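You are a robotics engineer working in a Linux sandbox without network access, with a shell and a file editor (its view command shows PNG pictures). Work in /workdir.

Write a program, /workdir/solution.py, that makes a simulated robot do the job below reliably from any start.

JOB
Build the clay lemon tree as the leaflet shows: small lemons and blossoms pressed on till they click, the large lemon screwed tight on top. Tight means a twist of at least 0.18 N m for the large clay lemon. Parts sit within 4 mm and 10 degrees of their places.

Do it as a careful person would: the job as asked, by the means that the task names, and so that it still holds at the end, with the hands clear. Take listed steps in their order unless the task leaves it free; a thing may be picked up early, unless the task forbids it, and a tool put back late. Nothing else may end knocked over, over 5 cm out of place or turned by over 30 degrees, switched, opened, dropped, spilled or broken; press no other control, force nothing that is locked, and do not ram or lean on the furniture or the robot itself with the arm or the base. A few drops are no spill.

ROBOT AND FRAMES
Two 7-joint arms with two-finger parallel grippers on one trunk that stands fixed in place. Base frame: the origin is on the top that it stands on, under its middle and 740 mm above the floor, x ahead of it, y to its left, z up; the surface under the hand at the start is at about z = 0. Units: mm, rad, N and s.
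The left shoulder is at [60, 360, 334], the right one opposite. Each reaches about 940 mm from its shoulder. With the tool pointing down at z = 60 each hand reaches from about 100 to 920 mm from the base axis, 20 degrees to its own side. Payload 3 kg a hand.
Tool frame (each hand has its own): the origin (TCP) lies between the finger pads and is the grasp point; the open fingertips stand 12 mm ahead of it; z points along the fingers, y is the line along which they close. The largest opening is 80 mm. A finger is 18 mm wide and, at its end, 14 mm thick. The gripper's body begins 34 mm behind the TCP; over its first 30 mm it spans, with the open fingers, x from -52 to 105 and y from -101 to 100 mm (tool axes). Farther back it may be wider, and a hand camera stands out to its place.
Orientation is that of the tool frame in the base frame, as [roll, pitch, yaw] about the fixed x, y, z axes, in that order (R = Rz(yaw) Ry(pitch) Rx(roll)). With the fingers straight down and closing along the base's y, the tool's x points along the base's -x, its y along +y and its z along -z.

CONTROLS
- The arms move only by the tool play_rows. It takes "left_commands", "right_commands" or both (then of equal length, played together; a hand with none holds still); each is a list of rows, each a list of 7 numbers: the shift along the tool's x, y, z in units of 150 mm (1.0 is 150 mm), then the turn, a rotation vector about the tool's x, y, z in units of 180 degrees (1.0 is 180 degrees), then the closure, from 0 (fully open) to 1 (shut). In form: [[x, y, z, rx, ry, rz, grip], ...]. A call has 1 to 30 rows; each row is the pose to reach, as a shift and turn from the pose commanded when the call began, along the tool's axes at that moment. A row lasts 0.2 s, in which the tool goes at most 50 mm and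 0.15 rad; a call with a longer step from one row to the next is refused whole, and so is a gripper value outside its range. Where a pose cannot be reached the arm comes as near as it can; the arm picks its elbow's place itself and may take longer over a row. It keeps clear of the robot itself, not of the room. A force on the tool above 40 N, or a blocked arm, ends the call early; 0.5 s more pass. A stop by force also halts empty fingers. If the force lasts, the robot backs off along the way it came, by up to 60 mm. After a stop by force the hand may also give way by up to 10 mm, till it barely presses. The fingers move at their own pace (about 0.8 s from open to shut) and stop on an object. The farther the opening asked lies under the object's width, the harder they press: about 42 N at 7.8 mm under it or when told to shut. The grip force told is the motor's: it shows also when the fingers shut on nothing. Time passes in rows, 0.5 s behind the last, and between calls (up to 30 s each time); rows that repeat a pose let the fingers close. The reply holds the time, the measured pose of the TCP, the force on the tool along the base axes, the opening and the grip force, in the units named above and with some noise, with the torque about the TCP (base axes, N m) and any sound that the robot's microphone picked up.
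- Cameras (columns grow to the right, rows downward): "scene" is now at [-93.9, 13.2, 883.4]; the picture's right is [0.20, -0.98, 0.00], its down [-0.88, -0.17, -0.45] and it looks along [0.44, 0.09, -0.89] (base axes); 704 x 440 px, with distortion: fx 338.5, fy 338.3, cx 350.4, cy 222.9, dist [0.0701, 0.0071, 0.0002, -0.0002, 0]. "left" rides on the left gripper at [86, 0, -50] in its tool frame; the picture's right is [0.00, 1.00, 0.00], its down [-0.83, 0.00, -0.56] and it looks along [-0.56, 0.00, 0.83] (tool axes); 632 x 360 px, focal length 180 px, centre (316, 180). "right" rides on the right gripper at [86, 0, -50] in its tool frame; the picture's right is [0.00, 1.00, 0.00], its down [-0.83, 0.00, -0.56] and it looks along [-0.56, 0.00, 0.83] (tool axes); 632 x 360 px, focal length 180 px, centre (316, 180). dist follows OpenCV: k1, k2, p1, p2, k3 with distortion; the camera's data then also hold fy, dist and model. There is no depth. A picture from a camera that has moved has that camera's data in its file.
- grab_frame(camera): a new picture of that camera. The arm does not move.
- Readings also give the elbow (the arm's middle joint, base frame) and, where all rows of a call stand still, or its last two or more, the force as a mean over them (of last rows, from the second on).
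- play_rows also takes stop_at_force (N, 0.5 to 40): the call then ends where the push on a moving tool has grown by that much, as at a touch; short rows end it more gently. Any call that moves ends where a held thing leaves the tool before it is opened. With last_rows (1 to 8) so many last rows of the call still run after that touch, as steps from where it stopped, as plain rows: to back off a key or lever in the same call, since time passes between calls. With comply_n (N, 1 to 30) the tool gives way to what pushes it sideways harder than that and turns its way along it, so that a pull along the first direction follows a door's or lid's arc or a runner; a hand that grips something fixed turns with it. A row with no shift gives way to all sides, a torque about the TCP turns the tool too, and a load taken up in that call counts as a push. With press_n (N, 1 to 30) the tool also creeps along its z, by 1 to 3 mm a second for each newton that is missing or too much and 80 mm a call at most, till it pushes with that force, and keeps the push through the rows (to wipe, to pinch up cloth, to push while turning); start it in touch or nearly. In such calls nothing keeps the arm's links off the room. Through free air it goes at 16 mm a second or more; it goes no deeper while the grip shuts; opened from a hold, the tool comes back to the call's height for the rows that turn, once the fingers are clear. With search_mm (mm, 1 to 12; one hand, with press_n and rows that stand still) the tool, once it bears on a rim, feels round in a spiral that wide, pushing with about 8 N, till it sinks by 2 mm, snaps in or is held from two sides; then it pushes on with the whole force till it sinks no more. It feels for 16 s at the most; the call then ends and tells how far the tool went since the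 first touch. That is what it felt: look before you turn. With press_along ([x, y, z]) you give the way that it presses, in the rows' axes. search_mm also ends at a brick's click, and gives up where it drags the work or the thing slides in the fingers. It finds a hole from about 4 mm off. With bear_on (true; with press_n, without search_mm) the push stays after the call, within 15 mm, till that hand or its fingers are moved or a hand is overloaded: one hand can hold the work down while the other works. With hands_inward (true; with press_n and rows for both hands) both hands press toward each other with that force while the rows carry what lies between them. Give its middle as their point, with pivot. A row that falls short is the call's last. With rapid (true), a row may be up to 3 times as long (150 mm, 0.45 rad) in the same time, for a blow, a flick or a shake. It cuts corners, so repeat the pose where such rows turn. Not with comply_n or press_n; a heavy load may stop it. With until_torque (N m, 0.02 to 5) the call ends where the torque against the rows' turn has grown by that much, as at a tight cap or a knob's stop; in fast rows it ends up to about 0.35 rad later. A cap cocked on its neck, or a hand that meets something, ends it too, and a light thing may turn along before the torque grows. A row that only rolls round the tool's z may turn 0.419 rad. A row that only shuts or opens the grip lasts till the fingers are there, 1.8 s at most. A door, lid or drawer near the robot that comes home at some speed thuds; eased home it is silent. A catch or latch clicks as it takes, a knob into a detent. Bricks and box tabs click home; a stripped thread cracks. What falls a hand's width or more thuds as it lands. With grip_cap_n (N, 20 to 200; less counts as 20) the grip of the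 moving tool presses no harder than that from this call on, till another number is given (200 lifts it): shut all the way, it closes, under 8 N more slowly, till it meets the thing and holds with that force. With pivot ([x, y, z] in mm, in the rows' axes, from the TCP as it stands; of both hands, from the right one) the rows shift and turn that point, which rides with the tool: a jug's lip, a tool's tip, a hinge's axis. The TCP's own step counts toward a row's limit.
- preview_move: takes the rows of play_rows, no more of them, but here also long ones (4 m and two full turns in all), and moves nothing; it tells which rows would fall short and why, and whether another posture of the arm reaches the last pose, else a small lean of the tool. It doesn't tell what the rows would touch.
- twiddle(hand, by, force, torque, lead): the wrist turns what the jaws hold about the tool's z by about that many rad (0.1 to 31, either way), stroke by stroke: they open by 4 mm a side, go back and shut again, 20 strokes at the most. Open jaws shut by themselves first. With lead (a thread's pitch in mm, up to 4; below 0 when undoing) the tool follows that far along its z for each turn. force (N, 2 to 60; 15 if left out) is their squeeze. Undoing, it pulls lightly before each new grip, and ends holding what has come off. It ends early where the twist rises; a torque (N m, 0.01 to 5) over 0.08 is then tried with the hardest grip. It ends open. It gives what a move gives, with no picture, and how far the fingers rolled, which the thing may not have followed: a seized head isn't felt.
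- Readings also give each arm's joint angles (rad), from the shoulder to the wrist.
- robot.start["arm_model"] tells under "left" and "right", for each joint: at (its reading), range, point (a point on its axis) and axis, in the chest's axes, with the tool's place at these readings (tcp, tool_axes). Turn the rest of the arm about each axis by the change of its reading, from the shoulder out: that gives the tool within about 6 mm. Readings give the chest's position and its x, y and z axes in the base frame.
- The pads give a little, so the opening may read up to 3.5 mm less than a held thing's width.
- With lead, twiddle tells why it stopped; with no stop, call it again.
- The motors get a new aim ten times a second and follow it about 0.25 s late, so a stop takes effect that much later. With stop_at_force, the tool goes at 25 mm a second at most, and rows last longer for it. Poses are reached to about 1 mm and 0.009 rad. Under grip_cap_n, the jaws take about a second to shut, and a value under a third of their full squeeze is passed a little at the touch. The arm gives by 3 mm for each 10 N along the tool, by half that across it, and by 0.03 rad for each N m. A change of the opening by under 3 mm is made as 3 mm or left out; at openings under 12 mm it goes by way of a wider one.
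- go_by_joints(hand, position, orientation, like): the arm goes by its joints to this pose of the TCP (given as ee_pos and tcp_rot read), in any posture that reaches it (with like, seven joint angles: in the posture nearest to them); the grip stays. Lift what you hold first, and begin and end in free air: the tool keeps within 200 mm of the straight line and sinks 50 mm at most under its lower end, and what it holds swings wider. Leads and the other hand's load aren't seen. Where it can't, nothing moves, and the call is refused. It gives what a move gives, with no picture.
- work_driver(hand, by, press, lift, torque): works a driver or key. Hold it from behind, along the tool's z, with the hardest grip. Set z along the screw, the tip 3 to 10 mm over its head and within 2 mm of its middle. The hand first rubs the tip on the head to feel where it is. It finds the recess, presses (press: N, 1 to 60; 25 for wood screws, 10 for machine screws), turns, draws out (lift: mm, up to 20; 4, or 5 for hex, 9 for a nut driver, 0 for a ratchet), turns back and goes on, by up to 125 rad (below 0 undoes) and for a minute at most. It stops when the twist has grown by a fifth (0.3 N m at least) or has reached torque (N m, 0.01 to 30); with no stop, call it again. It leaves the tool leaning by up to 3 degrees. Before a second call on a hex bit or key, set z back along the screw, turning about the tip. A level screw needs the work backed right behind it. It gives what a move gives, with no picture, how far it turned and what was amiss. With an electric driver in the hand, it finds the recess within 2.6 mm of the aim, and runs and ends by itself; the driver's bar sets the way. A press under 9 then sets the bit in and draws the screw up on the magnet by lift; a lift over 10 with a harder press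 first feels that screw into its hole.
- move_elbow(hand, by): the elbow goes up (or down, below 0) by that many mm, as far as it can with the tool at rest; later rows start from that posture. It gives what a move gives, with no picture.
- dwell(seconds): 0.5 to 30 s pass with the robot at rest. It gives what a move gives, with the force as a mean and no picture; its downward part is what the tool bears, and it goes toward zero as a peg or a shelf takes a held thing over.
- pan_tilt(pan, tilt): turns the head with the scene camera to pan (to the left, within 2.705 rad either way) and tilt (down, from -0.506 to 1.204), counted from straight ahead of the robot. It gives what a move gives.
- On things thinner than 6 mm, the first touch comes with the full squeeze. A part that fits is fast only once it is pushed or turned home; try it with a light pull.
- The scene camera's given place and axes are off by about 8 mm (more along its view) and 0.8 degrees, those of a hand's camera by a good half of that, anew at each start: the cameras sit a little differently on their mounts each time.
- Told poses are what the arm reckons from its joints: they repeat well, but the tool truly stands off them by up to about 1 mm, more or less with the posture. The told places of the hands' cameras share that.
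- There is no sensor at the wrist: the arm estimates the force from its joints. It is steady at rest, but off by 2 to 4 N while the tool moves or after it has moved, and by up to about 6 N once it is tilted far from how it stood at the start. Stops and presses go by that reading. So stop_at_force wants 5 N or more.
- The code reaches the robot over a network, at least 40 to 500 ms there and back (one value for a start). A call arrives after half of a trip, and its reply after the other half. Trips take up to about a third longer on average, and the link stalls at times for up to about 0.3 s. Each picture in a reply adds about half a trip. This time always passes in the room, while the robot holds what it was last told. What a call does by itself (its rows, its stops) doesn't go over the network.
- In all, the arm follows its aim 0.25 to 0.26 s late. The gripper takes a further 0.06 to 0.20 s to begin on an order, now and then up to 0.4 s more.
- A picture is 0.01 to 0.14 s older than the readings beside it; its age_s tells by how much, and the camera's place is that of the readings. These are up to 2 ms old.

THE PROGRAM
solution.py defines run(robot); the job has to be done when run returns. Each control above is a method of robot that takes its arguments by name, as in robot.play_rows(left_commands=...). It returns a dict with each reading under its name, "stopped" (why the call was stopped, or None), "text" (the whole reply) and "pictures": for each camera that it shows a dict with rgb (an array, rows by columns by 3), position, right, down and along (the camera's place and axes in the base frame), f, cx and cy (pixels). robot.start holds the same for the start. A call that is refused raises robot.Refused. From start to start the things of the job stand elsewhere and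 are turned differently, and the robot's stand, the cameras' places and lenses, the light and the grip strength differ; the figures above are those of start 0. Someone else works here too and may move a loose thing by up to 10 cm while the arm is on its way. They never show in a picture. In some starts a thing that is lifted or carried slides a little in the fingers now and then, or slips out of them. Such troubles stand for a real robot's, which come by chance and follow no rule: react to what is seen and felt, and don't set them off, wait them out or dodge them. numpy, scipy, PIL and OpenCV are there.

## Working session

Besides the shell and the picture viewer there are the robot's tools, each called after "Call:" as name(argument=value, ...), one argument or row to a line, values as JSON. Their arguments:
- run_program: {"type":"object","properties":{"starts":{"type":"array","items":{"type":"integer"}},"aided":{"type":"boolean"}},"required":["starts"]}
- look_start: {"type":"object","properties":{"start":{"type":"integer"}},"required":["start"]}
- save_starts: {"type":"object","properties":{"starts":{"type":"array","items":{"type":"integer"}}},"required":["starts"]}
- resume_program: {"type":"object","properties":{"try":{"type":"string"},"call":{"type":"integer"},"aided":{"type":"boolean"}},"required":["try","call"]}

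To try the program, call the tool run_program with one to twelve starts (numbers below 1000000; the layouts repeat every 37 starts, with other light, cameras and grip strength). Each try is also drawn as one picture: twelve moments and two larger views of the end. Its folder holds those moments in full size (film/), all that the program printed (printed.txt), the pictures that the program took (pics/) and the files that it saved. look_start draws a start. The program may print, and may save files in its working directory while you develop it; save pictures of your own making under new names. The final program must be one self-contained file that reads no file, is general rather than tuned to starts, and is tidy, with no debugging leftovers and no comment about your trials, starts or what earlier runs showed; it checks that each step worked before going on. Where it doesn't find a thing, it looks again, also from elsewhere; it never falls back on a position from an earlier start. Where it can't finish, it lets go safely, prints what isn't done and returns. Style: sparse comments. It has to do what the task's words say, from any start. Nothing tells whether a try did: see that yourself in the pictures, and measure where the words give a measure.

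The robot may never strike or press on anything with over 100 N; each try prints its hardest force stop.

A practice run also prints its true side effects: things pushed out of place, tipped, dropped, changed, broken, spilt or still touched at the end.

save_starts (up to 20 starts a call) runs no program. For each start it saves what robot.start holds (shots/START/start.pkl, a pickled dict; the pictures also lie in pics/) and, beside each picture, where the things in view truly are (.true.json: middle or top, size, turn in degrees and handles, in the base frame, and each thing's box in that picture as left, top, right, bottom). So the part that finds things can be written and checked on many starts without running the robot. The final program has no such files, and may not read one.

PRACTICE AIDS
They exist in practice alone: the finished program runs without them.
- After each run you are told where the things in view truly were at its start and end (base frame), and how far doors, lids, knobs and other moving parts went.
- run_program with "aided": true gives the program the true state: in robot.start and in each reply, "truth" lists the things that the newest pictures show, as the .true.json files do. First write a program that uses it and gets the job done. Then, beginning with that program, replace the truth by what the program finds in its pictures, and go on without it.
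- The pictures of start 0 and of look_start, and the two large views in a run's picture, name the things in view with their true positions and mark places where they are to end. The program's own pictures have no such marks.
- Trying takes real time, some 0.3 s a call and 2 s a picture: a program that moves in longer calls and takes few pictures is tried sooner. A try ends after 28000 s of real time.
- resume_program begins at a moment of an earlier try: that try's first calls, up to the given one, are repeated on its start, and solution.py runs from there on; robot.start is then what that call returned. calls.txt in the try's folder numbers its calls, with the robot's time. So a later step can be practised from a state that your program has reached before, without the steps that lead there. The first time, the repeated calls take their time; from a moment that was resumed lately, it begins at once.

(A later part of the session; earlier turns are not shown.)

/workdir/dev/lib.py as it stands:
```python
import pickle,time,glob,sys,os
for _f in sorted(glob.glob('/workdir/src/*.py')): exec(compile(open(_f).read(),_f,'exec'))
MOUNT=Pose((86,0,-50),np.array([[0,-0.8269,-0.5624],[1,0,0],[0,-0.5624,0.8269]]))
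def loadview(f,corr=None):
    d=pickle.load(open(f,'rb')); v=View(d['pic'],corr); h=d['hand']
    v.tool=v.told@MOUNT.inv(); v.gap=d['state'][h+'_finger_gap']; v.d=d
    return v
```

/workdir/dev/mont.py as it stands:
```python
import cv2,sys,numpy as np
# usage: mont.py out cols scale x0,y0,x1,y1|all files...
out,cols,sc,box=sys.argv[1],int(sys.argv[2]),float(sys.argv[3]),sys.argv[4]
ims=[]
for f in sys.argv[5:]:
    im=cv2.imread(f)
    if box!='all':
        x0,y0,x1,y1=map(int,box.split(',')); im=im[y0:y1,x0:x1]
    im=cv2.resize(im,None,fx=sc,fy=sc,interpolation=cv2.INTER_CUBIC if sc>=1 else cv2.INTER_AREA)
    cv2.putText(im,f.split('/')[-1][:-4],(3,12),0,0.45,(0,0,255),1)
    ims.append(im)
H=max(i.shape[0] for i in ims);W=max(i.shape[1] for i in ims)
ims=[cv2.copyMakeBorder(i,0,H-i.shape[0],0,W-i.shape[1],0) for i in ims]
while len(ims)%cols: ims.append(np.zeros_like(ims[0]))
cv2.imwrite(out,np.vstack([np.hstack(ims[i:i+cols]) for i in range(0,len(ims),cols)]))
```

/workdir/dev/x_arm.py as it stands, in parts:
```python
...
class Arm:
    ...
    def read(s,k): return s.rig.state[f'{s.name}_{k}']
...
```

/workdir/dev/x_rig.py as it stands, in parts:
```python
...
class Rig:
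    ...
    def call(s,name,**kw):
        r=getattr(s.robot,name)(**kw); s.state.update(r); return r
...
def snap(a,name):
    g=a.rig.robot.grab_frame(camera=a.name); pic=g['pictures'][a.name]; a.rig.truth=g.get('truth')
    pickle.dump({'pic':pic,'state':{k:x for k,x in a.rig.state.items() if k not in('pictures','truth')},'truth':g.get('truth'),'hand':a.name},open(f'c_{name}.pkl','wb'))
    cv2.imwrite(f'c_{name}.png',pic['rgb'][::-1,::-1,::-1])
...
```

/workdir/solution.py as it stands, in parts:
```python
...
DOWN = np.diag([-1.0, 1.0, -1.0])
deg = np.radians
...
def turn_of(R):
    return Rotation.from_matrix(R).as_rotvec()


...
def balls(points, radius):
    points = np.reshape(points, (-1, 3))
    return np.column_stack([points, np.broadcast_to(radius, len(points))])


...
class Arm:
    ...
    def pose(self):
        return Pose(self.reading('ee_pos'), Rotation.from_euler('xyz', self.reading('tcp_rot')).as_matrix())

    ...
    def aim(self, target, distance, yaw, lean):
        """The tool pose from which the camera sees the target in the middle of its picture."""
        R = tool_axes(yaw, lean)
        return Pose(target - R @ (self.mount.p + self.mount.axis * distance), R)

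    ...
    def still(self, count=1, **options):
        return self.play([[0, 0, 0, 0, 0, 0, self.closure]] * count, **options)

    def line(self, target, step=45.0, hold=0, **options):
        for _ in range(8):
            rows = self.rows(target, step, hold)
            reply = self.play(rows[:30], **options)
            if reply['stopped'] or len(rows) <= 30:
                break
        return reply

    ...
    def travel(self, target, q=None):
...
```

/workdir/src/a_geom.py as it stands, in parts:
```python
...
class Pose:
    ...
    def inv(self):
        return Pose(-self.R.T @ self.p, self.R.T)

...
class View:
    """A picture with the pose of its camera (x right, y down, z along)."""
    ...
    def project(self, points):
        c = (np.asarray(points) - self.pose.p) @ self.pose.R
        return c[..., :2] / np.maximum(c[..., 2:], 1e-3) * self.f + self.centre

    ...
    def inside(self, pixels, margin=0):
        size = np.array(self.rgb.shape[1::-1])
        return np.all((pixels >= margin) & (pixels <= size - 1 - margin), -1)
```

View /workdir/pics/m1.png

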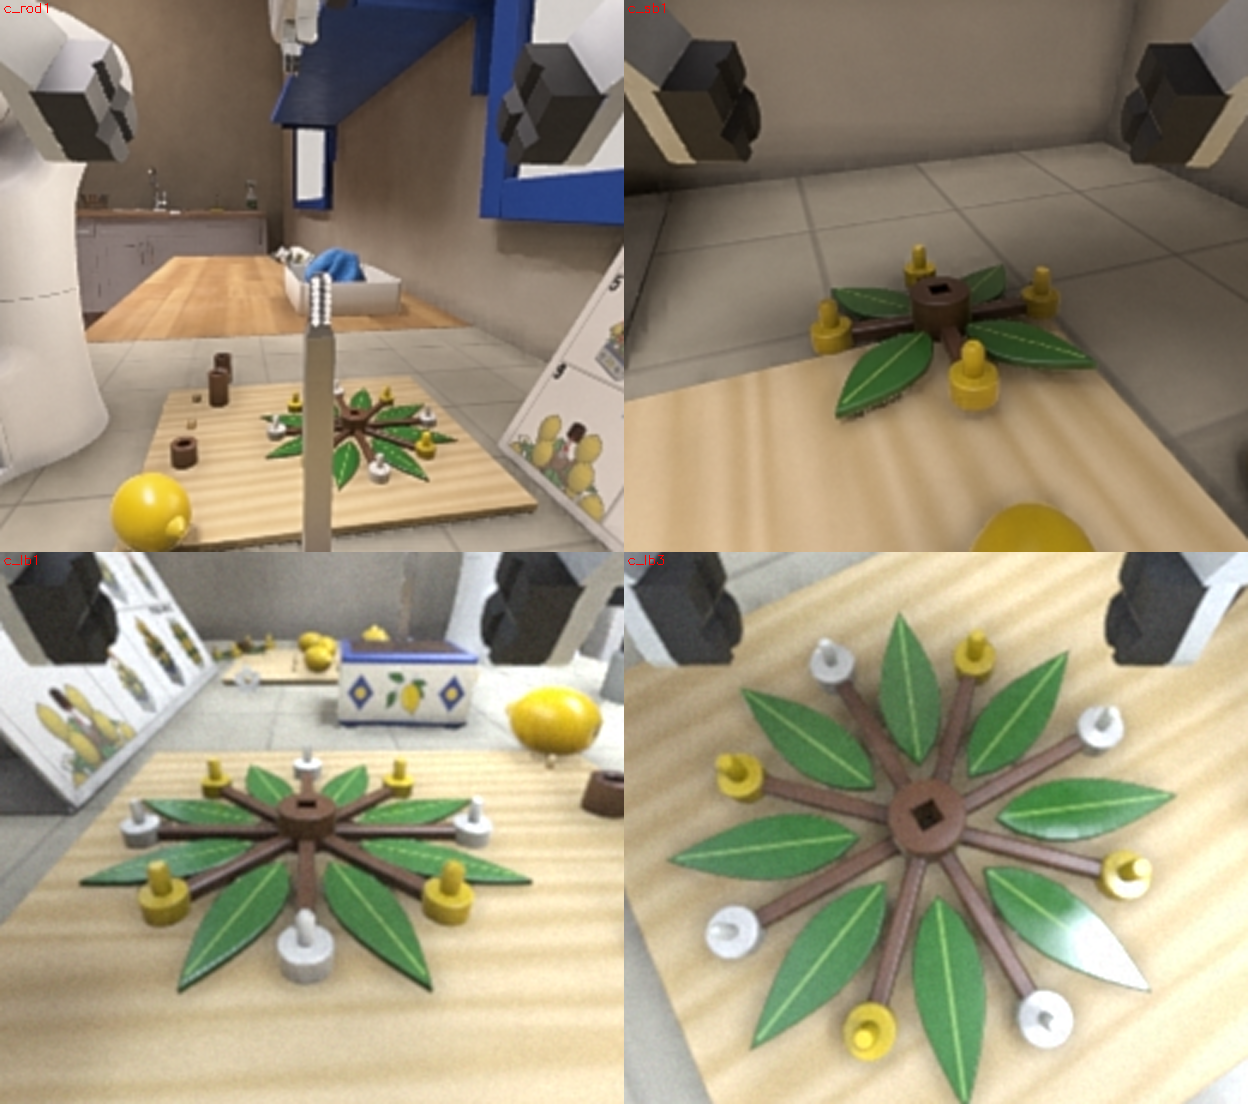

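```bash
cd /workdir; cat > dev/t_fing.py <<'E'
exec(open('dev/lib.py').read())
ms=[]
for s in range(37):
    st=pickle.load(open(f'shots/{s}/start.pkl','rb'))
    for h in('left','right'):
        m=Pose(st[h+'_ee_pos'],Rotation.from_euler('xyz',st[h+'_tcp_rot']).as_matrix()).inv()@View(st['pictures'][h]).told
        ms.append([*m.p,*m.R.ravel()])
print(np.mean(ms,0).round(4),np.std(ms,0).round(4))
C=pickle.load(open('dev/corr0.pkl','rb'))
out=[]
for h in ('left','right'):
    vs=[loadview(f'runs/008_start0/c_cal_{h}{i}.pkl',Pose(*C[h])) for i in range(6)]
    m=np.mean([(v.rgb/v.rgb.mean()/3).clip(0,1)**0.6*255 for v in vs],0).astype('u1'); v=vs[0]; row=[]
    for sg in(-1,1):
        c=v.project(v.tool@np.array([0,sg*46,2.])).astype(int); x0,y0=c[0]-40,c[1]-32; S=8
        im=cv2.resize(m[y0:y0+64,x0:x0+80,::-1],None,fx=S,fy=S,interpolation=cv2.INTER_CUBIC)
        for P in itertools.product((-9,9),(sg*40,sg*48),(12,-6)):
            u=(v.project(v.tool@np.array(P,float))-(x0,y0)+.5)*S; cv2.circle(im,tuple(u.astype(int).tolist()),3,(0,0,255) if P[0]>0 else (255,0,0),-1)
        row.append(im)
    out.append(np.hstack(row))
cv2.imwrite('pics/m1.png',np.vstack(out))
E
python3 dev/t_fing.py
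```

```text
[ 8.61867e+01 -6.17700e-01 -5.01716e+01 -1.00000e-04 -8.26900e-01
 -5.62300e-01  1.00000e+00 -0.00000e+00 -2.00000e-04  1.00000e-04
 -5.62300e-01  8.26900e-01] [1.666e-01 5.409e-01 3.328e-01 1.000e-03 5.000e-04 8.000e-04 0.000e+00
 9.000e-04 1.000e-03 9.000e-04 8.000e-04 5.000e-04]
```

View /workdir/pics/m1.png

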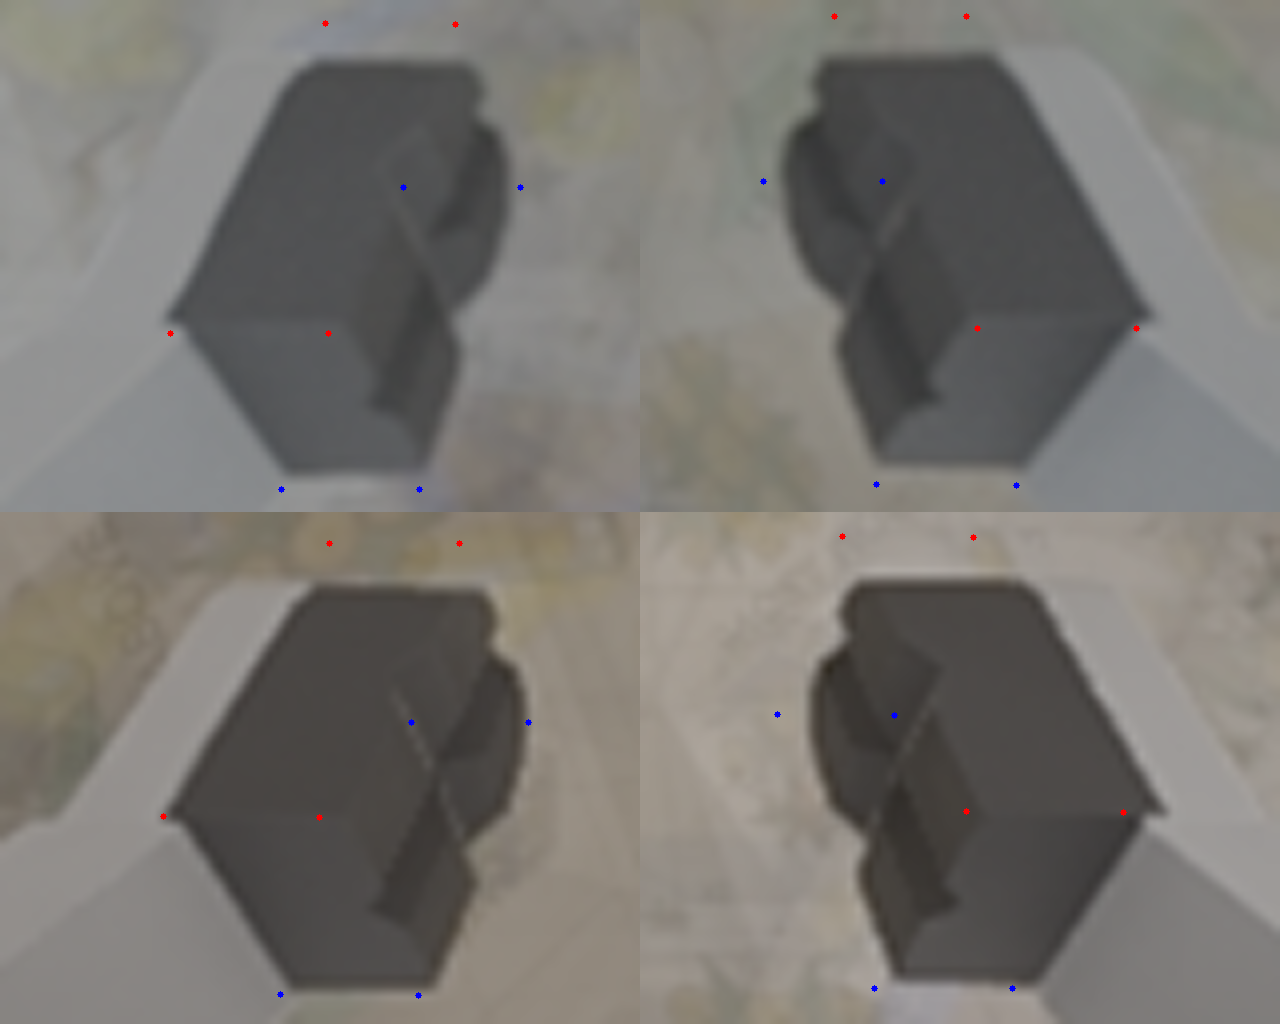

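```bash
cd /workdir; cat > dev/t.py <<'E'
exec(open('dev/lib.py').read())
for h in('left','right'):
    o=[]
    for s in range(14):
        st=pickle.load(open(f'shots/{s}/start.pkl','rb'))
        m=Pose(st[h+'_ee_pos'],Rotation.from_euler('xyz',st[h+'_tcp_rot']).as_matrix()).inv()@View(st['pictures'][h]).told
        o.append(m.p[1])
    print(h,np.round(o,1))
for f in sorted(glob.glob('runs/008_start0/c_cal*.pkl')):
    v=loadview(f); h=v.d['hand']; s=v.d['state']; m=Pose(s[h+'_ee_pos'],Rotation.from_euler('xyz',s[h+'_tcp_rot']).as_matrix()).inv()@v.told
    print(f[-14:],m.p.round(1),np.degrees(turn_of(MOUNT.R.T@m.R)).round(2))
E
python3 dev/t.py
cat > dev/e2.py <<'E'
def run(robot):
    g=Rig(robot); L,R=g.left,g.right; g.room.pot=None; g.room.window=np.array([605.,-511])
    g.extra=balls([(x,y,140) for x in range(230,440,50) for y in range(-140,100,50)],65)
    for a in (L,R):
        a.line(Pose([400,a.side*max(200,abs(a.pose.p[1])),420],DOWN))
    L.travel(Pose([330,360,650],DOWN))
    for a in (R,L):
        sd=a.side
        for i,(tgt,dist,yaw,lean) in enumerate([((480,sd*270,0),420,0,0),((300,sd*250,0),350,0,25),((330,sd*100,0),410,sd*60,0),((350,sd*200,0),390,-sd*80,10),((200,sd*130,0),400,-sd*170,5),((180,sd*160,0),380,-sd*25,50)]):
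            t=a.aim(np.array(tgt,float),dist,deg(yaw),deg(lean))
            try: a.travel(t)
            except Trouble as e: print(a.name,i,e); continue
            a.still(); snap(a,f'{a.name}{i}')
        a.travel(Pose([330,sd*360,650],DOWN))
    g.call('pan_tilt',pan=0,tilt=1.15); pickle.dump(robot.grab_frame(camera='scene'),open('scene.pkl','wb'))
E
cat src/[a-d]_*.py dev/x_rig.py dev/e2.py > solution.py
```

```text
left [-0.4 -0.2 -0.  -0.2 -0.  -0.6 -0.  -0.1  0.   0.  -0.2 -0.6 -0.1 -0.4]
right [-1.1 -1.  -1.2 -1.4 -1.1 -1.  -0.8 -0.7 -1.4 -1.  -1.6 -1.2 -0.8 -1.1]
_cal_left0.pkl [ 86.2  -0.2 -50.3] [-0.07  0.04  0.03]
_cal_left1.pkl [ 86.2  -0.2 -50.1] [ 0.09 -0.07  0.12]
_cal_left2.pkl [ 86.   -0.3 -50.4] [ 0.08 -0.07 -0.05]
_cal_left3.pkl [ 86.2  -0.  -50.3] [ 0.06 -0.03 -0.01]
_cal_left4.pkl [ 86.3  -0.3 -50.4] [-0.03  0.03 -0.03]
_cal_left5.pkl [ 86.2  -0.2 -50.3] [-0.04  0.13 -0.02]
cal_right0.pkl [ 86.3  -0.7 -50.3] [ 0.12 -0.12 -0.14]
cal_right1.pkl [ 86.   -1.1 -49.6] [-0.02  0.03  0.07]
cal_right2.pkl [ 86.3  -0.8 -50.2] [ 0.01 -0.03  0.09]
cal_right3.pkl [ 86.2  -0.9 -50. ] [ 0.02  0.01 -0.02]
cal_right4.pkl [ 86.2  -1.2 -49.6] [-0.01  0.03  0.01]
cal_right5.pkl [ 86.6  -1.1 -50. ] [-0.09  0.02 -0.  ]
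```

Call:
run_program(
  starts=[2,28,34],
  aided=true,
)

```text
start 2: the program ran to its end; ended at 69 s after 45 calls; force stops 0; side effects: none; picture: runs/009_start2/film.png
truly, at the start (base frame, mm): majolica pot middle [309.0, 25.0, 100.0], turned -162.0 degrees; long trunk piece middle [228.0, 406.0, 27.0], turned 92.0 degrees; long trunk piece middle [243.0, 316.0, 27.0], turned -111.0 degrees; short trunk piece middle [213.0, 264.0, 18.0], turned -91.0 degrees; large leafy branch middle [366.0, 291.0, 19.0], turned -91.0 degrees; small leafy branch middle [472.0, -270.0, 19.0], turned -81.0 degrees; small clay lemon middle [183.0, -352.0, 15.0], turned -125.0 degrees; small clay lemon middle [270.0, -178.0, 31.0], turned -90.0 degrees; small clay lemon middle [374.0, -303.0, 25.0], turned -145.0 degrees; small clay lemon middle [304.0, -317.0, 25.0], turned -1.0 degrees; white clay blossom middle [240.0, -121.0, 20.0], turned 125.0 degrees; white clay blossom middle [212.0, -178.0, 20.0], turned -90.0 degrees; white clay blossom middle [212.0, -236.0, 20.0], turned -90.0 degrees; white clay blossom middle [194.0, -283.0, 20.0], turned 100.0 degrees; small clay lemon middle [300.0, -105.0, 25.0], turned 82.0 degrees; small clay lemon middle [328.0, -178.0, 31.0], turned -90.0 degrees
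truly, at the end (base frame, mm): majolica pot middle [309.0, 25.0, 100.0], turned -162.0 degrees; long trunk piece middle [228.0, 406.0, 27.0], turned 92.0 degrees; long trunk piece middle [243.0, 316.0, 27.0], turned -111.0 degrees; short trunk piece middle [213.0, 264.0, 18.0], turned -91.0 degrees; large leafy branch middle [366.0, 291.0, 19.0], turned -91.0 degrees; small leafy branch middle [472.0, -270.0, 19.0], turned -81.0 degrees; small clay lemon middle [183.0, -352.0, 15.0], turned -125.0 degrees; small clay lemon middle [270.0, -178.0, 31.0], turned -90.0 degrees; small clay lemon middle [374.0, -303.0, 25.0], turned -145.0 degrees; small clay lemon middle [304.0, -317.0, 25.0], turned -1.0 degrees; white clay blossom middle [240.0, -121.0, 20.0], turned 125.0 degrees; white clay blossom middle [212.0, -178.0, 20.0], turned -90.0 degrees; white clay blossom middle [212.0, -236.0, 20.0], turned -90.0 degrees; white clay blossom middle [194.0, -283.0, 20.0], turned 100.0 degrees; small clay lemon middle [300.0, -105.0, 25.0], turned 82.0 degrees; small clay lemon middle [328.0, -178.0, 31.0], turned -90.0 degrees

start 28: the program ran to its end; ended at 59 s after 45 calls; force stops 0; side effects: none; picture: runs/009_start28/film.png
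truly, at the start (base frame, mm): majolica pot middle [237.0, 27.0, 100.0], turned 159.0 degrees; long trunk piece middle [353.0, 479.0, 18.0], turned -118.0 degrees; short trunk piece middle [281.0, 460.0, 9.0], turned -171.0 degrees; large leafy branch middle [318.0, 303.0, 19.0], turned -90.0 degrees; small leafy branch middle [400.0, -321.0, 19.0], turned -87.0 degrees; small clay lemon middle [220.0, -120.0, 31.0], turned -90.0 degrees; small clay lemon middle [220.0, -178.0, 31.0], turned -90.0 degrees; small clay lemon middle [220.0, -236.0, 31.0], turned -90.0 degrees; small clay lemon middle [220.0, -294.0, 31.0], turned -90.0 degrees; white clay blossom middle [168.0, -326.0, 20.0], turned -109.0 degrees; white clay blossom middle [387.0, -162.0, 20.0], turned -100.0 degrees; white clay blossom middle [168.0, -212.0, 20.0], turned -113.0 degrees; white clay blossom middle [152.0, -164.0, 20.0], turned -101.0 degrees; small clay lemon middle [278.0, -120.0, 31.0], turned -90.0 degrees; small clay lemon middle [278.0, -178.0, 31.0], turned -90.0 degrees; small clay lemon middle [361.0, -109.0, 25.0], turned 131.0 degrees
truly, at the end (base frame, mm): majolica pot middle [237.0, 27.0, 100.0], turned 159.0 degrees; long trunk piece middle [353.0, 479.0, 18.0], turned -118.0 degrees; long trunk piece middle [174.0, 375.0, 27.0], turned 41.0 degrees; short trunk piece middle [281.0, 460.0, 9.0], turned -171.0 degrees; large leafy branch middle [318.0, 303.0, 19.0], turned -90.0 degrees; small leafy branch middle [400.0, -321.0, 19.0], turned -87.0 degrees; small clay lemon middle [220.0, -120.0, 31.0], turned -90.0 degrees; small clay lemon middle [220.0, -178.0, 31.0], turned -90.0 degrees; small clay lemon middle [220.0, -236.0, 31.0], turned -90.0 degrees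; small clay lemon middle [220.0, -294.0, 31.0], turned -90.0 degrees; white clay blossom middle [168.0, -326.0, 20.0], turned -109.0 degrees; white clay blossom middle [387.0, -162.0, 20.0], turned -100.0 degrees; white clay blossom middle [168.0, -212.0, 20.0], turned -113.0 degrees; white clay blossom middle [152.0, -164.0, 20.0], turned -101.0 degrees; small clay lemon middle [278.0, -120.0, 31.0], turned -90.0 degrees; small clay lemon middle [278.0, -178.0, 31.0], turned -90.0 degrees

start 34: the program ran to its end; ended at 59 s after 45 calls; force stops 0; side effects: none; picture: runs/009_start34/film.png
truly, at the start (base frame, mm): majolica pot middle [341.0, -135.0, 100.0], turned -1.0 degrees; long trunk piece middle [266.0, 240.0, 27.0], turned -90.0 degrees; long trunk piece middle [306.0, 172.0, 27.0], turned -81.0 degrees; short trunk piece middle [306.0, 218.0, 18.0], turned 80.0 degrees; large leafy branch middle [418.0, 153.0, 19.0], turned -90.0 degrees; small leafy branch middle [434.0, -463.0, 19.0], turned 7.0 degrees; small clay lemon middle [241.0, -242.0, 25.0], turned -60.0 degrees; small clay lemon middle [388.0, -359.0, 25.0], turned 76.0 degrees; small clay lemon middle [320.0, -386.0, 31.0], turned -90.0 degrees; small clay lemon middle [320.0, -444.0, 31.0], turned -90.0 degrees; white clay blossom middle [374.0, -256.0, 20.0], turned -24.0 degrees; white clay blossom middle [262.0, -328.0, 20.0], turned -90.0 degrees; white clay blossom middle [262.0, -386.0, 20.0], turned -90.0 degrees; small clay lemon middle [495.0, -248.0, 25.0], turned -152.0 degrees; small clay lemon middle [511.0, -325.0, 25.0], turned 121.0 degrees; small clay lemon middle [436.0, -270.0, 31.0], turned -90.0 degrees
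truly, at the end (base frame, mm): majolica pot middle [341.0, -135.0, 100.0], turned -1.0 degrees; long trunk piece middle [266.0, 240.0, 27.0], turned -90.0 degrees; long trunk piece middle [306.0, 172.0, 27.0], turned -81.0 degrees; short trunk piece middle [306.0, 218.0, 18.0], turned 80.0 degrees; large leafy branch middle [418.0, 153.0, 19.0], turned -90.0 degrees; small leafy branch middle [434.0, -463.0, 19.0], turned 7.0 degrees; small clay lemon middle [241.0, -242.0, 25.0], turned -60.0 degrees; small clay lemon middle [388.0, -359.0, 25.0], turned 76.0 degrees; small clay lemon middle [320.0, -386.0, 31.0], turned -90.0 degrees; small clay lemon middle [320.0, -444.0, 31.0], turned -90.0 degrees; white clay blossom middle [374.0, -256.0, 20.0], turned -24.0 degrees; white clay blossom middle [262.0, -328.0, 20.0], turned -90.0 degrees; white clay blossom middle [262.0, -386.0, 20.0], turned -90.0 degrees; white clay blossom middle [235.0, -470.0, 20.0], turned -87.0 degrees; small clay lemon middle [495.0, -248.0, 25.0], turned -152.0 degrees; small clay lemon middle [511.0, -325.0, 25.0], turned 121.0 degrees
```

```bash
ls /workdir/runs
```

```text
002_start1
004_start0
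005_start0
006_start0
007_start0
008_start0
009_start2
009_start28
009_start34
```

```bash
cd /workdir
python3 dev/mont.py pics/m1.png 3 0.7 all runs/009_start28/c_{left,right}{0,1,2,3,4,5}.png; cat > dev/t.py <<'E'
exec(open('dev/lib.py').read())
for s in (2,28,34):
  for h in('left','right'):
    o=[]
    for i in range(6):
        v=loadview(f'runs/009_start{s}/c_{h}{i}.pkl')
        P=np.array([(x,y,0.) for x in range(100,150,5) for y in range(-200,200,10)]); u=v.project(P); ok=v.inside(u,5); u=u[ok].astype(int)
        c=np.median(v.rgb[u[:,1],u[:,0]],0) if len(u) else np.ones(3)
        m=v.rgb.reshape(-1,3).mean(0)
        o.append(f'{c[1]:3.0f} {c[0]/c[1]:.2f} {c[2]/c[1]:.2f} (m{m[1]:3.0f})')
    print(s,h,' | '.join(o))
E
python3 dev/t.py
```

```text
2 left   1 1.00 1.00 (m130) | 158 1.12 0.85 (m154) | 179 1.11 0.87 (m149) | 166 1.11 0.86 (m137) | 176 1.11 0.87 (m145) | 161 1.11 0.87 (m136)
2 right   1 1.00 1.00 (m134) | 170 1.07 0.91 (m132) | 147 1.07 0.90 (m128) | 128 1.08 0.90 (m112) | 154 1.08 0.90 (m130) | 153 1.07 0.90 (m115)
28 left   1 1.00 1.00 (m144) | 164 1.05 0.88 (m161) | 165 1.05 0.90 (m149) | 157 1.02 0.89 (m136) | 158 1.05 0.88 (m135) | 162 1.05 0.88 (m138)
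28 right   1 1.00 1.00 (m132) | 150 1.05 0.90 (m128) | 156 1.05 0.88 (m145) | 145 1.04 0.94 (m113) | 156 1.04 0.88 (m148) | 172 1.05 0.90 (m148)
34 left   1 1.00 1.00 (m145) | 166 1.05 0.92 (m154) | 184 1.05 0.92 (m163) | 167 1.05 0.92 (m132) | 190 1.04 0.91 (m159) | 162 1.04 0.92 (m128)
34 right   1 1.00 1.00 (m147) | 161 1.03 0.91 (m144) | 164 1.02 0.91 (m140) | 154 1.04 0.91 (m132) | 152 1.03 0.90 (m142) | 168 1.02 0.92 (m139)
```

View /workdir/pics/m1.png

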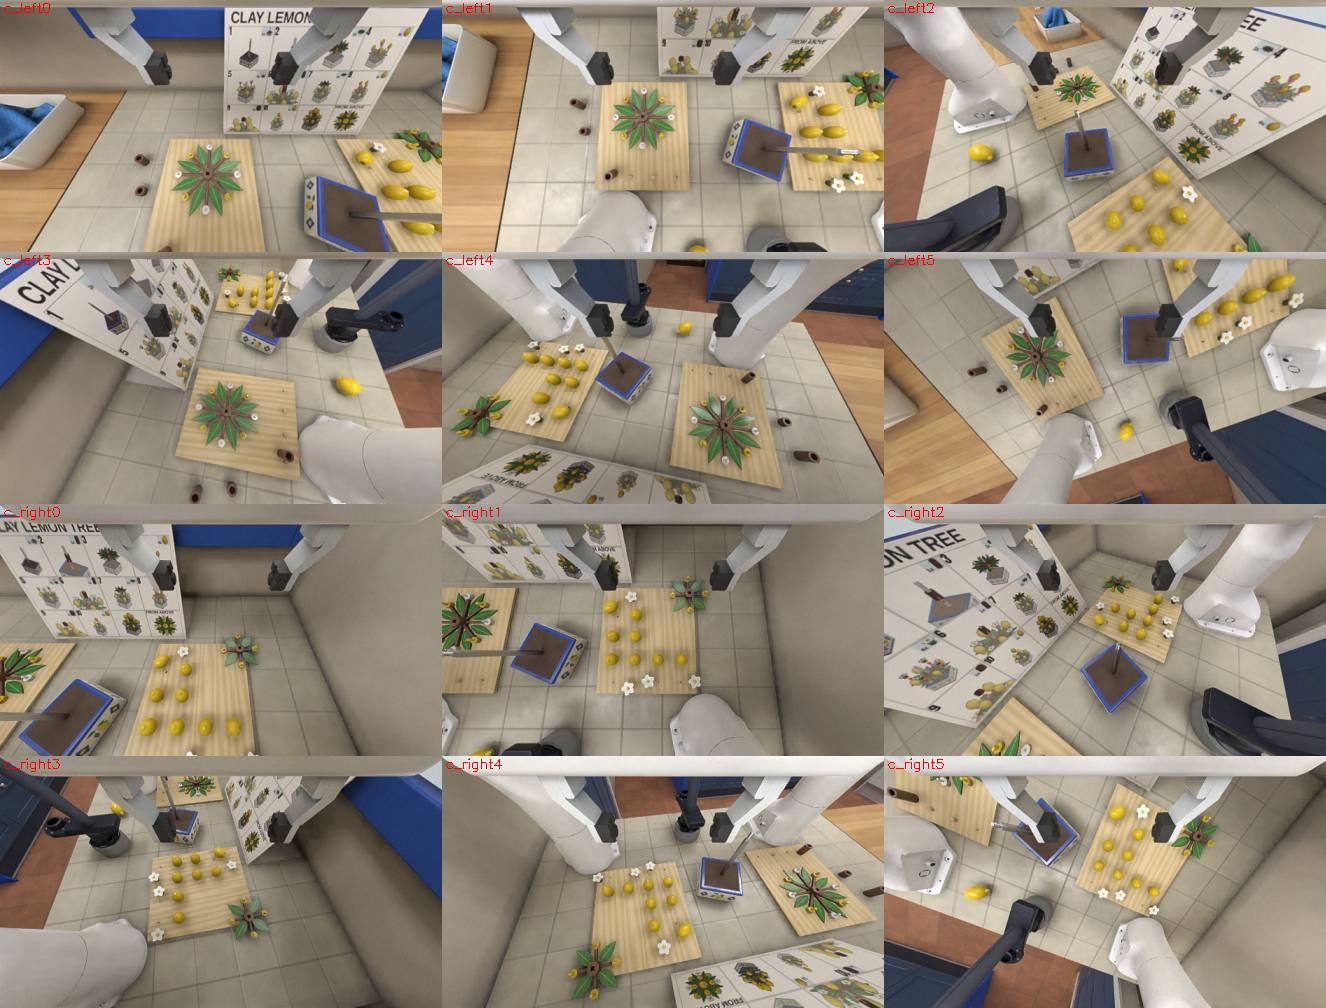

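Call:
run_program(
  starts=[1,7,15,27,32,35],
  aided=true,
)

```text
start 1: the program ran to its end; ended at 59 s after 45 calls; force stops 0; side effects: none; picture: runs/010_start1/film.png
truly, at the start (base frame, mm): majolica pot middle [365.0, 68.0, 100.0], turned 174.0 degrees; long trunk piece middle [296.0, 443.0, 11.0], turned -9.0 degrees; long trunk piece middle [217.0, 324.0, 27.0], turned -91.0 degrees; short trunk piece middle [366.0, 431.0, 11.0], turned 5.0 degrees; large leafy branch middle [369.0, 293.0, 19.0], turned -91.0 degrees; small leafy branch middle [424.0, -316.0, 19.0], turned 77.0 degrees; small clay lemon middle [447.0, -85.0, 25.0], turned 77.0 degrees; small clay lemon middle [270.0, -178.0, 31.0], turned -90.0 degrees; small clay lemon middle [270.0, -236.0, 31.0], turned -90.0 degrees; small clay lemon middle [270.0, -294.0, 31.0], turned -90.0 degrees; white clay blossom middle [200.0, -83.0, 20.0], turned 85.0 degrees; white clay blossom middle [212.0, -178.0, 20.0], turned -90.0 degrees; white clay blossom middle [212.0, -236.0, 20.0], turned -90.0 degrees; white clay blossom middle [220.0, -312.0, 20.0], turned -33.0 degrees; small clay lemon middle [328.0, -120.0, 31.0], turned -90.0 degrees; small clay lemon middle [241.0, -140.0, 24.0], turned -130.0 degrees
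truly, at the end (base frame, mm): majolica pot middle [365.0, 68.0, 100.0], turned 174.0 degrees; long trunk piece middle [296.0, 443.0, 11.0], turned -9.0 degrees; long trunk piece middle [217.0, 324.0, 27.0], turned -91.0 degrees; short trunk piece middle [366.0, 431.0, 11.0], turned 5.0 degrees; large leafy branch middle [369.0, 293.0, 19.0], turned -91.0 degrees; small leafy branch middle [424.0, -316.0, 19.0], turned 77.0 degrees; small clay lemon middle [447.0, -85.0, 25.0], turned 77.0 degrees; small clay lemon middle [270.0, -178.0, 31.0], turned -90.0 degrees; small clay lemon middle [270.0, -236.0, 31.0], turned -90.0 degrees; small clay lemon middle [270.0, -294.0, 31.0], turned -90.0 degrees; white clay blossom middle [200.0, -83.0, 20.0], turned 85.0 degrees; white clay blossom middle [212.0, -178.0, 20.0], turned -90.0 degrees; white clay blossom middle [212.0, -236.0, 20.0], turned -90.0 degrees; white clay blossom middle [220.0, -312.0, 20.0], turned -33.0 degrees; small clay lemon middle [328.0, -120.0, 31.0], turned -90.0 degrees; small clay lemon middle [241.0, -140.0, 24.0], turned -130.0 degrees

start 7: the program ran to its end; ended at 55 s after 45 calls; force stops 0; side effects: none; picture: runs/010_start7/film.png
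truly, at the start (base frame, mm): majolica pot middle [312.0, 47.0, 100.0], turned 31.0 degrees; long trunk piece middle [306.0, 453.0, 18.0], turned 86.0 degrees; long trunk piece middle [239.0, 312.0, 27.0], turned -15.0 degrees; short trunk piece middle [235.0, 368.0, 18.0], turned 167.0 degrees; large leafy branch middle [362.0, 293.0, 19.0], turned -93.0 degrees; small leafy branch middle [424.0, -303.0, 19.0], turned 89.0 degrees; small clay lemon middle [254.0, -120.0, 31.0], turned -88.0 degrees; small clay lemon middle [255.0, -178.0, 31.0], turned -88.0 degrees; small clay lemon middle [298.0, -298.0, 25.0], turned -19.0 degrees; small clay lemon middle [445.0, -183.0, 25.0], turned 89.0 degrees; white clay blossom middle [173.0, -111.0, 20.0], turned -112.0 degrees; white clay blossom middle [197.0, -180.0, 20.0], turned -88.0 degrees; white clay blossom middle [199.0, -238.0, 20.0], turned -88.0 degrees; white clay blossom middle [175.0, -291.0, 20.0], turned 167.0 degrees; small clay lemon middle [444.0, -114.0, 25.0], turned -88.0 degrees; small clay lemon middle [315.0, -210.0, 25.0], turned -5.0 degrees
truly, at the end (base frame, mm): majolica pot middle [312.0, 47.0, 100.0], turned 31.0 degrees; long trunk piece middle [306.0, 453.0, 18.0], turned 86.0 degrees; long trunk piece middle [239.0, 312.0, 27.0], turned -15.0 degrees; short trunk piece middle [235.0, 368.0, 18.0], turned 167.0 degrees; large leafy branch middle [362.0, 293.0, 19.0], turned -93.0 degrees; small leafy branch middle [424.0, -303.0, 19.0], turned 89.0 degrees; small clay lemon middle [254.0, -120.0, 31.0], turned -88.0 degrees; small clay lemon middle [255.0, -178.0, 31.0], turned -88.0 degrees; small clay lemon middle [298.0, -298.0, 25.0], turned -19.0 degrees; small clay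 lemon middle [445.0, -183.0, 25.0], turned 89.0 degrees; white clay blossom middle [173.0, -111.0, 20.0], turned -112.0 degrees; white clay blossom middle [197.0, -180.0, 20.0], turned -88.0 degrees; white clay blossom middle [199.0, -238.0, 20.0], turned -88.0 degrees; white clay blossom middle [175.0, -291.0, 20.0], turned 167.0 degrees; small clay lemon middle [444.0, -114.0, 25.0], turned -88.0 degrees; small clay lemon middle [315.0, -210.0, 25.0], turned -5.0 degrees

start 15: the program ran to its end; ended at 61 s after 45 calls; force stops 0; side effects: none; picture: runs/010_start15/film.png
truly, at the start (base frame, mm): majolica pot middle [365.0, 38.0, 100.0], turned -140.0 degrees; long trunk piece middle [223.0, 462.0, 18.0], turned -97.0 degrees; long trunk piece middle [256.0, 340.0, 27.0], turned -132.0 degrees; short trunk piece middle [269.0, 435.0, 13.0], turned -13.0 degrees; large leafy branch middle [400.0, 386.0, 19.0], turned -5.0 degrees; small leafy branch middle [414.0, -314.0, 19.0], turned 148.0 degrees; small clay lemon middle [271.0, -330.0, 25.0], turned 28.0 degrees; small clay lemon middle [438.0, -152.0, 25.0], turned 166.0 degrees; small clay lemon middle [270.0, -236.0, 31.0], turned -90.0 degrees; small clay lemon middle [197.0, -315.0, 25.0], turned -9.0 degrees; white clay blossom middle [162.0, -89.0, 10.0], turned 144.0 degrees; white clay blossom middle [212.0, -178.0, 20.0], turned -90.0 degrees; white clay blossom middle [264.0, -285.0, 20.0], turned -11.0 degrees; white clay blossom middle [259.0, -181.0, 20.0], turned -45.0 degrees; small clay lemon middle [245.0, -110.0, 25.0], turned 87.0 degrees; small clay lemon middle [328.0, -178.0, 31.0], turned -90.0 degrees
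truly, at the end (base frame, mm): majolica pot middle [365.0, 38.0, 100.0], turned -140.0 degrees; long trunk piece middle [223.0, 462.0, 18.0], turned -97.0 degrees; long trunk piece middle [256.0, 340.0, 27.0], turned -132.0 degrees; short trunk piece middle [269.0, 435.0, 13.0], turned -13.0 degrees; large leafy branch middle [400.0, 386.0, 19.0], turned -5.0 degrees; small leafy branch middle [414.0, -314.0, 19.0], turned 148.0 degrees; small clay lemon middle [271.0, -330.0, 25.0], turned 28.0 degrees; small clay lemon middle [438.0, -152.0, 25.0], turned 166.0 degrees; small clay lemon middle [270.0, -236.0, 31.0], turned -90.0 degrees; small clay lemon middle [197.0, -315.0, 25.0], turned -9.0 degrees; white clay blossom middle [162.0, -89.0, 10.0], turned 144.0 degrees; white clay blossom middle [212.0, -178.0, 20.0], turned -90.0 degrees; white clay blossom middle [264.0, -285.0, 20.0], turned -11.0 degrees; white clay blossom middle [259.0, -181.0, 20.0], turned -45.0 degrees; small clay lemon middle [245.0, -110.0, 25.0], turned 87.0 degrees; small clay lemon middle [328.0, -178.0, 31.0], turned -90.0 degrees

start 27: the program ran to its end; ended at 72 s after 45 calls; force stops 0; side effects: none; picture: runs/010_start27/film.png
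truly, at the start (base frame, mm): majolica pot middle [344.0, 41.0, 100.0], turned -20.0 degrees; long trunk piece middle [376.0, 417.0, 27.0], turned 31.0 degrees; long trunk piece middle [252.0, 458.0, 11.0], turned 175.0 degrees; short trunk piece middle [219.0, 295.0, 18.0], turned 178.0 degrees; large leafy branch middle [368.0, 303.0, 19.0], turned -90.0 degrees; small leafy branch middle [481.0, -268.0, 18.0], turned 177.0 degrees; small clay lemon middle [270.0, -120.0, 31.0], turned -90.0 degrees; small clay lemon middle [270.0, -178.0, 31.0], turned -90.0 degrees; small clay lemon middle [340.0, -233.0, 25.0], turned 52.0 degrees; small clay lemon middle [252.0, -307.0, 25.0], turned 145.0 degrees; white clay blossom middle [201.0, -29.0, 11.0], turned -146.0 degrees; white clay blossom middle [317.0, -129.0, 20.0], turned -7.0 degrees; white clay blossom middle [385.0, -289.0, 20.0], turned -24.0 degrees; white clay blossom middle [189.0, -300.0, 20.0], turned 41.0 degrees; small clay lemon middle [436.0, -92.0, 25.0], turned -61.0 degrees; small clay lemon middle [328.0, -178.0, 31.0], turned -90.0 degrees
truly, at the end (base frame, mm): majolica pot middle [344.0, 41.0, 100.0], turned -20.0 degrees; long trunk piece middle [376.0, 417.0, 27.0], turned 31.0 degrees; long trunk piece middle [252.0, 458.0, 11.0], turned 175.0 degrees; short trunk piece middle [219.0, 295.0, 18.0], turned 178.0 degrees; large leafy branch middle [368.0, 303.0, 19.0], turned -90.0 degrees; small leafy branch middle [481.0, -268.0, 18.0], turned 177.0 degrees; small clay lemon middle [270.0, -120.0, 31.0], turned -90.0 degrees; small clay lemon middle [270.0, -178.0, 31.0], turned -90.0 degrees; small clay lemon middle [340.0, -233.0, 25.0], turned 52.0 degrees; small clay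 lemon middle [252.0, -307.0, 25.0], turned 145.0 degrees; white clay blossom middle [201.0, -29.0, 11.0], turned -146.0 degrees; white clay blossom middle [317.0, -129.0, 20.0], turned -7.0 degrees; white clay blossom middle [385.0, -289.0, 20.0], turned -24.0 degrees; white clay blossom middle [189.0, -300.0, 20.0], turned 41.0 degrees; small clay lemon middle [436.0, -92.0, 25.0], turned -61.0 degrees; small clay lemon middle [328.0, -178.0, 31.0], turned -90.0 degrees

start 32: the program ran to its end; ended at 57 s after 45 calls; force stops 0; side effects: none; picture: runs/010_start32/film.png
truly, at the start (base frame, mm): majolica pot middle [344.0, 43.0, 100.0], turned 173.0 degrees; long trunk piece middle [250.0, 342.0, 27.0], turned 165.0 degrees; long trunk piece middle [272.0, 453.0, 11.0], turned 172.0 degrees; short trunk piece middle [354.0, 460.0, 9.0], turned -167.0 degrees; large leafy branch middle [368.0, 303.0, 19.0], turned -90.0 degrees; small leafy branch middle [393.0, -322.0, 19.0], turned -42.0 degrees; small clay lemon middle [270.0, -120.0, 31.0], turned -90.0 degrees; small clay lemon middle [270.0, -178.0, 31.0], turned -90.0 degrees; small clay lemon middle [270.0, -236.0, 31.0], turned -90.0 degrees; small clay lemon middle [270.0, -294.0, 31.0], turned -90.0 degrees; white clay blossom middle [210.0, -78.0, 20.0], turned 43.0 degrees; white clay blossom middle [148.0, -175.0, 11.0], turned 108.0 degrees; white clay blossom middle [212.0, -236.0, 20.0], turned -90.0 degrees; white clay blossom middle [212.0, -294.0, 20.0], turned -90.0 degrees; small clay lemon middle [449.0, -96.0, 25.0], turned 32.0 degrees; small clay lemon middle [328.0, -178.0, 31.0], turned -90.0 degrees
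truly, at the end (base frame, mm): majolica pot middle [344.0, 43.0, 100.0], turned 173.0 degrees; long trunk piece middle [250.0, 342.0, 27.0], turned 165.0 degrees; long trunk piece middle [272.0, 453.0, 11.0], turned 172.0 degrees; short trunk piece middle [354.0, 460.0, 9.0], turned -167.0 degrees; large leafy branch middle [368.0, 303.0, 19.0], turned -90.0 degrees; small leafy branch middle [393.0, -322.0, 19.0], turned -42.0 degrees; small clay lemon middle [270.0, -120.0, 31.0], turned -90.0 degrees; small clay lemon middle [270.0, -178.0, 31.0], turned -90.0 degrees; small clay lemon middle [270.0, -236.0, 31.0], turned -90.0 degrees; small clay lemon middle [270.0, -294.0, 31.0], turned -90.0 degrees; white clay blossom middle [210.0, -78.0, 20.0], turned 43.0 degrees; white clay blossom middle [148.0, -175.0, 11.0], turned 108.0 degrees; white clay blossom middle [212.0, -236.0, 20.0], turned -90.0 degrees; white clay blossom middle [212.0, -294.0, 20.0], turned -90.0 degrees; small clay lemon middle [449.0, -96.0, 25.0], turned 32.0 degrees; small clay lemon middle [328.0, -178.0, 31.0], turned -90.0 degrees

start 35: the program ran to its end; ended at 59 s after 45 calls; force stops 0; side effects: none; picture: runs/010_start35/film.png
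truly, at the start (base frame, mm): majolica pot middle [378.0, 41.0, 100.0], turned 78.0 degrees; long trunk piece middle [261.0, 462.0, 18.0], turned 58.0 degrees; long trunk piece middle [238.0, 351.0, 27.0], turned 125.0 degrees; short trunk piece middle [238.0, 275.0, 18.0], turned -118.0 degrees; large leafy branch middle [417.0, 390.0, 19.0], turned 88.0 degrees; small leafy branch middle [460.0, -277.0, 19.0], turned -117.0 degrees; small clay lemon middle [270.0, -120.0, 31.0], turned -90.0 degrees; small clay lemon middle [270.0, -178.0, 31.0], turned -90.0 degrees; small clay lemon middle [298.0, -251.0, 25.0], turned 140.0 degrees; small clay lemon middle [294.0, -321.0, 25.0], turned -39.0 degrees; white clay blossom middle [189.0, -102.0, 20.0], turned 28.0 degrees; white clay blossom middle [212.0, -178.0, 20.0], turned -90.0 degrees; white clay blossom middle [192.0, -244.0, 20.0], turned 2.0 degrees; white clay blossom middle [212.0, -294.0, 20.0], turned -90.0 degrees; small clay lemon middle [328.0, -120.0, 31.0], turned -90.0 degrees; small clay lemon middle [380.0, -143.0, 24.0], turned 79.0 degrees
truly, at the end (base frame, mm): majolica pot middle [378.0, 41.0, 100.0], turned 78.0 degrees; long trunk piece middle [261.0, 462.0, 18.0], turned 58.0 degrees; long trunk piece middle [238.0, 351.0, 27.0], turned 125.0 degrees; short trunk piece middle [238.0, 275.0, 18.0], turned -118.0 degrees; large leafy branch middle [417.0, 390.0, 19.0], turned 88.0 degrees; small leafy branch middle [460.0, -277.0, 19.0], turned -117.0 degrees; small clay lemon middle [270.0, -120.0, 31.0], turned -90.0 degrees; small clay lemon middle [270.0, -178.0, 31.0], turned -90.0 degrees; small clay lemon middle [298.0, -251.0, 25.0], turned 140.0 degrees; small clay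 lemon middle [294.0, -321.0, 25.0], turned -39.0 degrees; white clay blossom middle [189.0, -102.0, 20.0], turned 28.0 degrees; white clay blossom middle [212.0, -178.0, 20.0], turned -90.0 degrees; white clay blossom middle [192.0, -244.0, 20.0], turned 2.0 degrees; white clay blossom middle [212.0, -294.0, 20.0], turned -90.0 degrees; small clay lemon middle [328.0, -120.0, 31.0], turned -90.0 degrees; small clay lemon middle [380.0, -143.0, 24.0], turned 79.0 degrees
```

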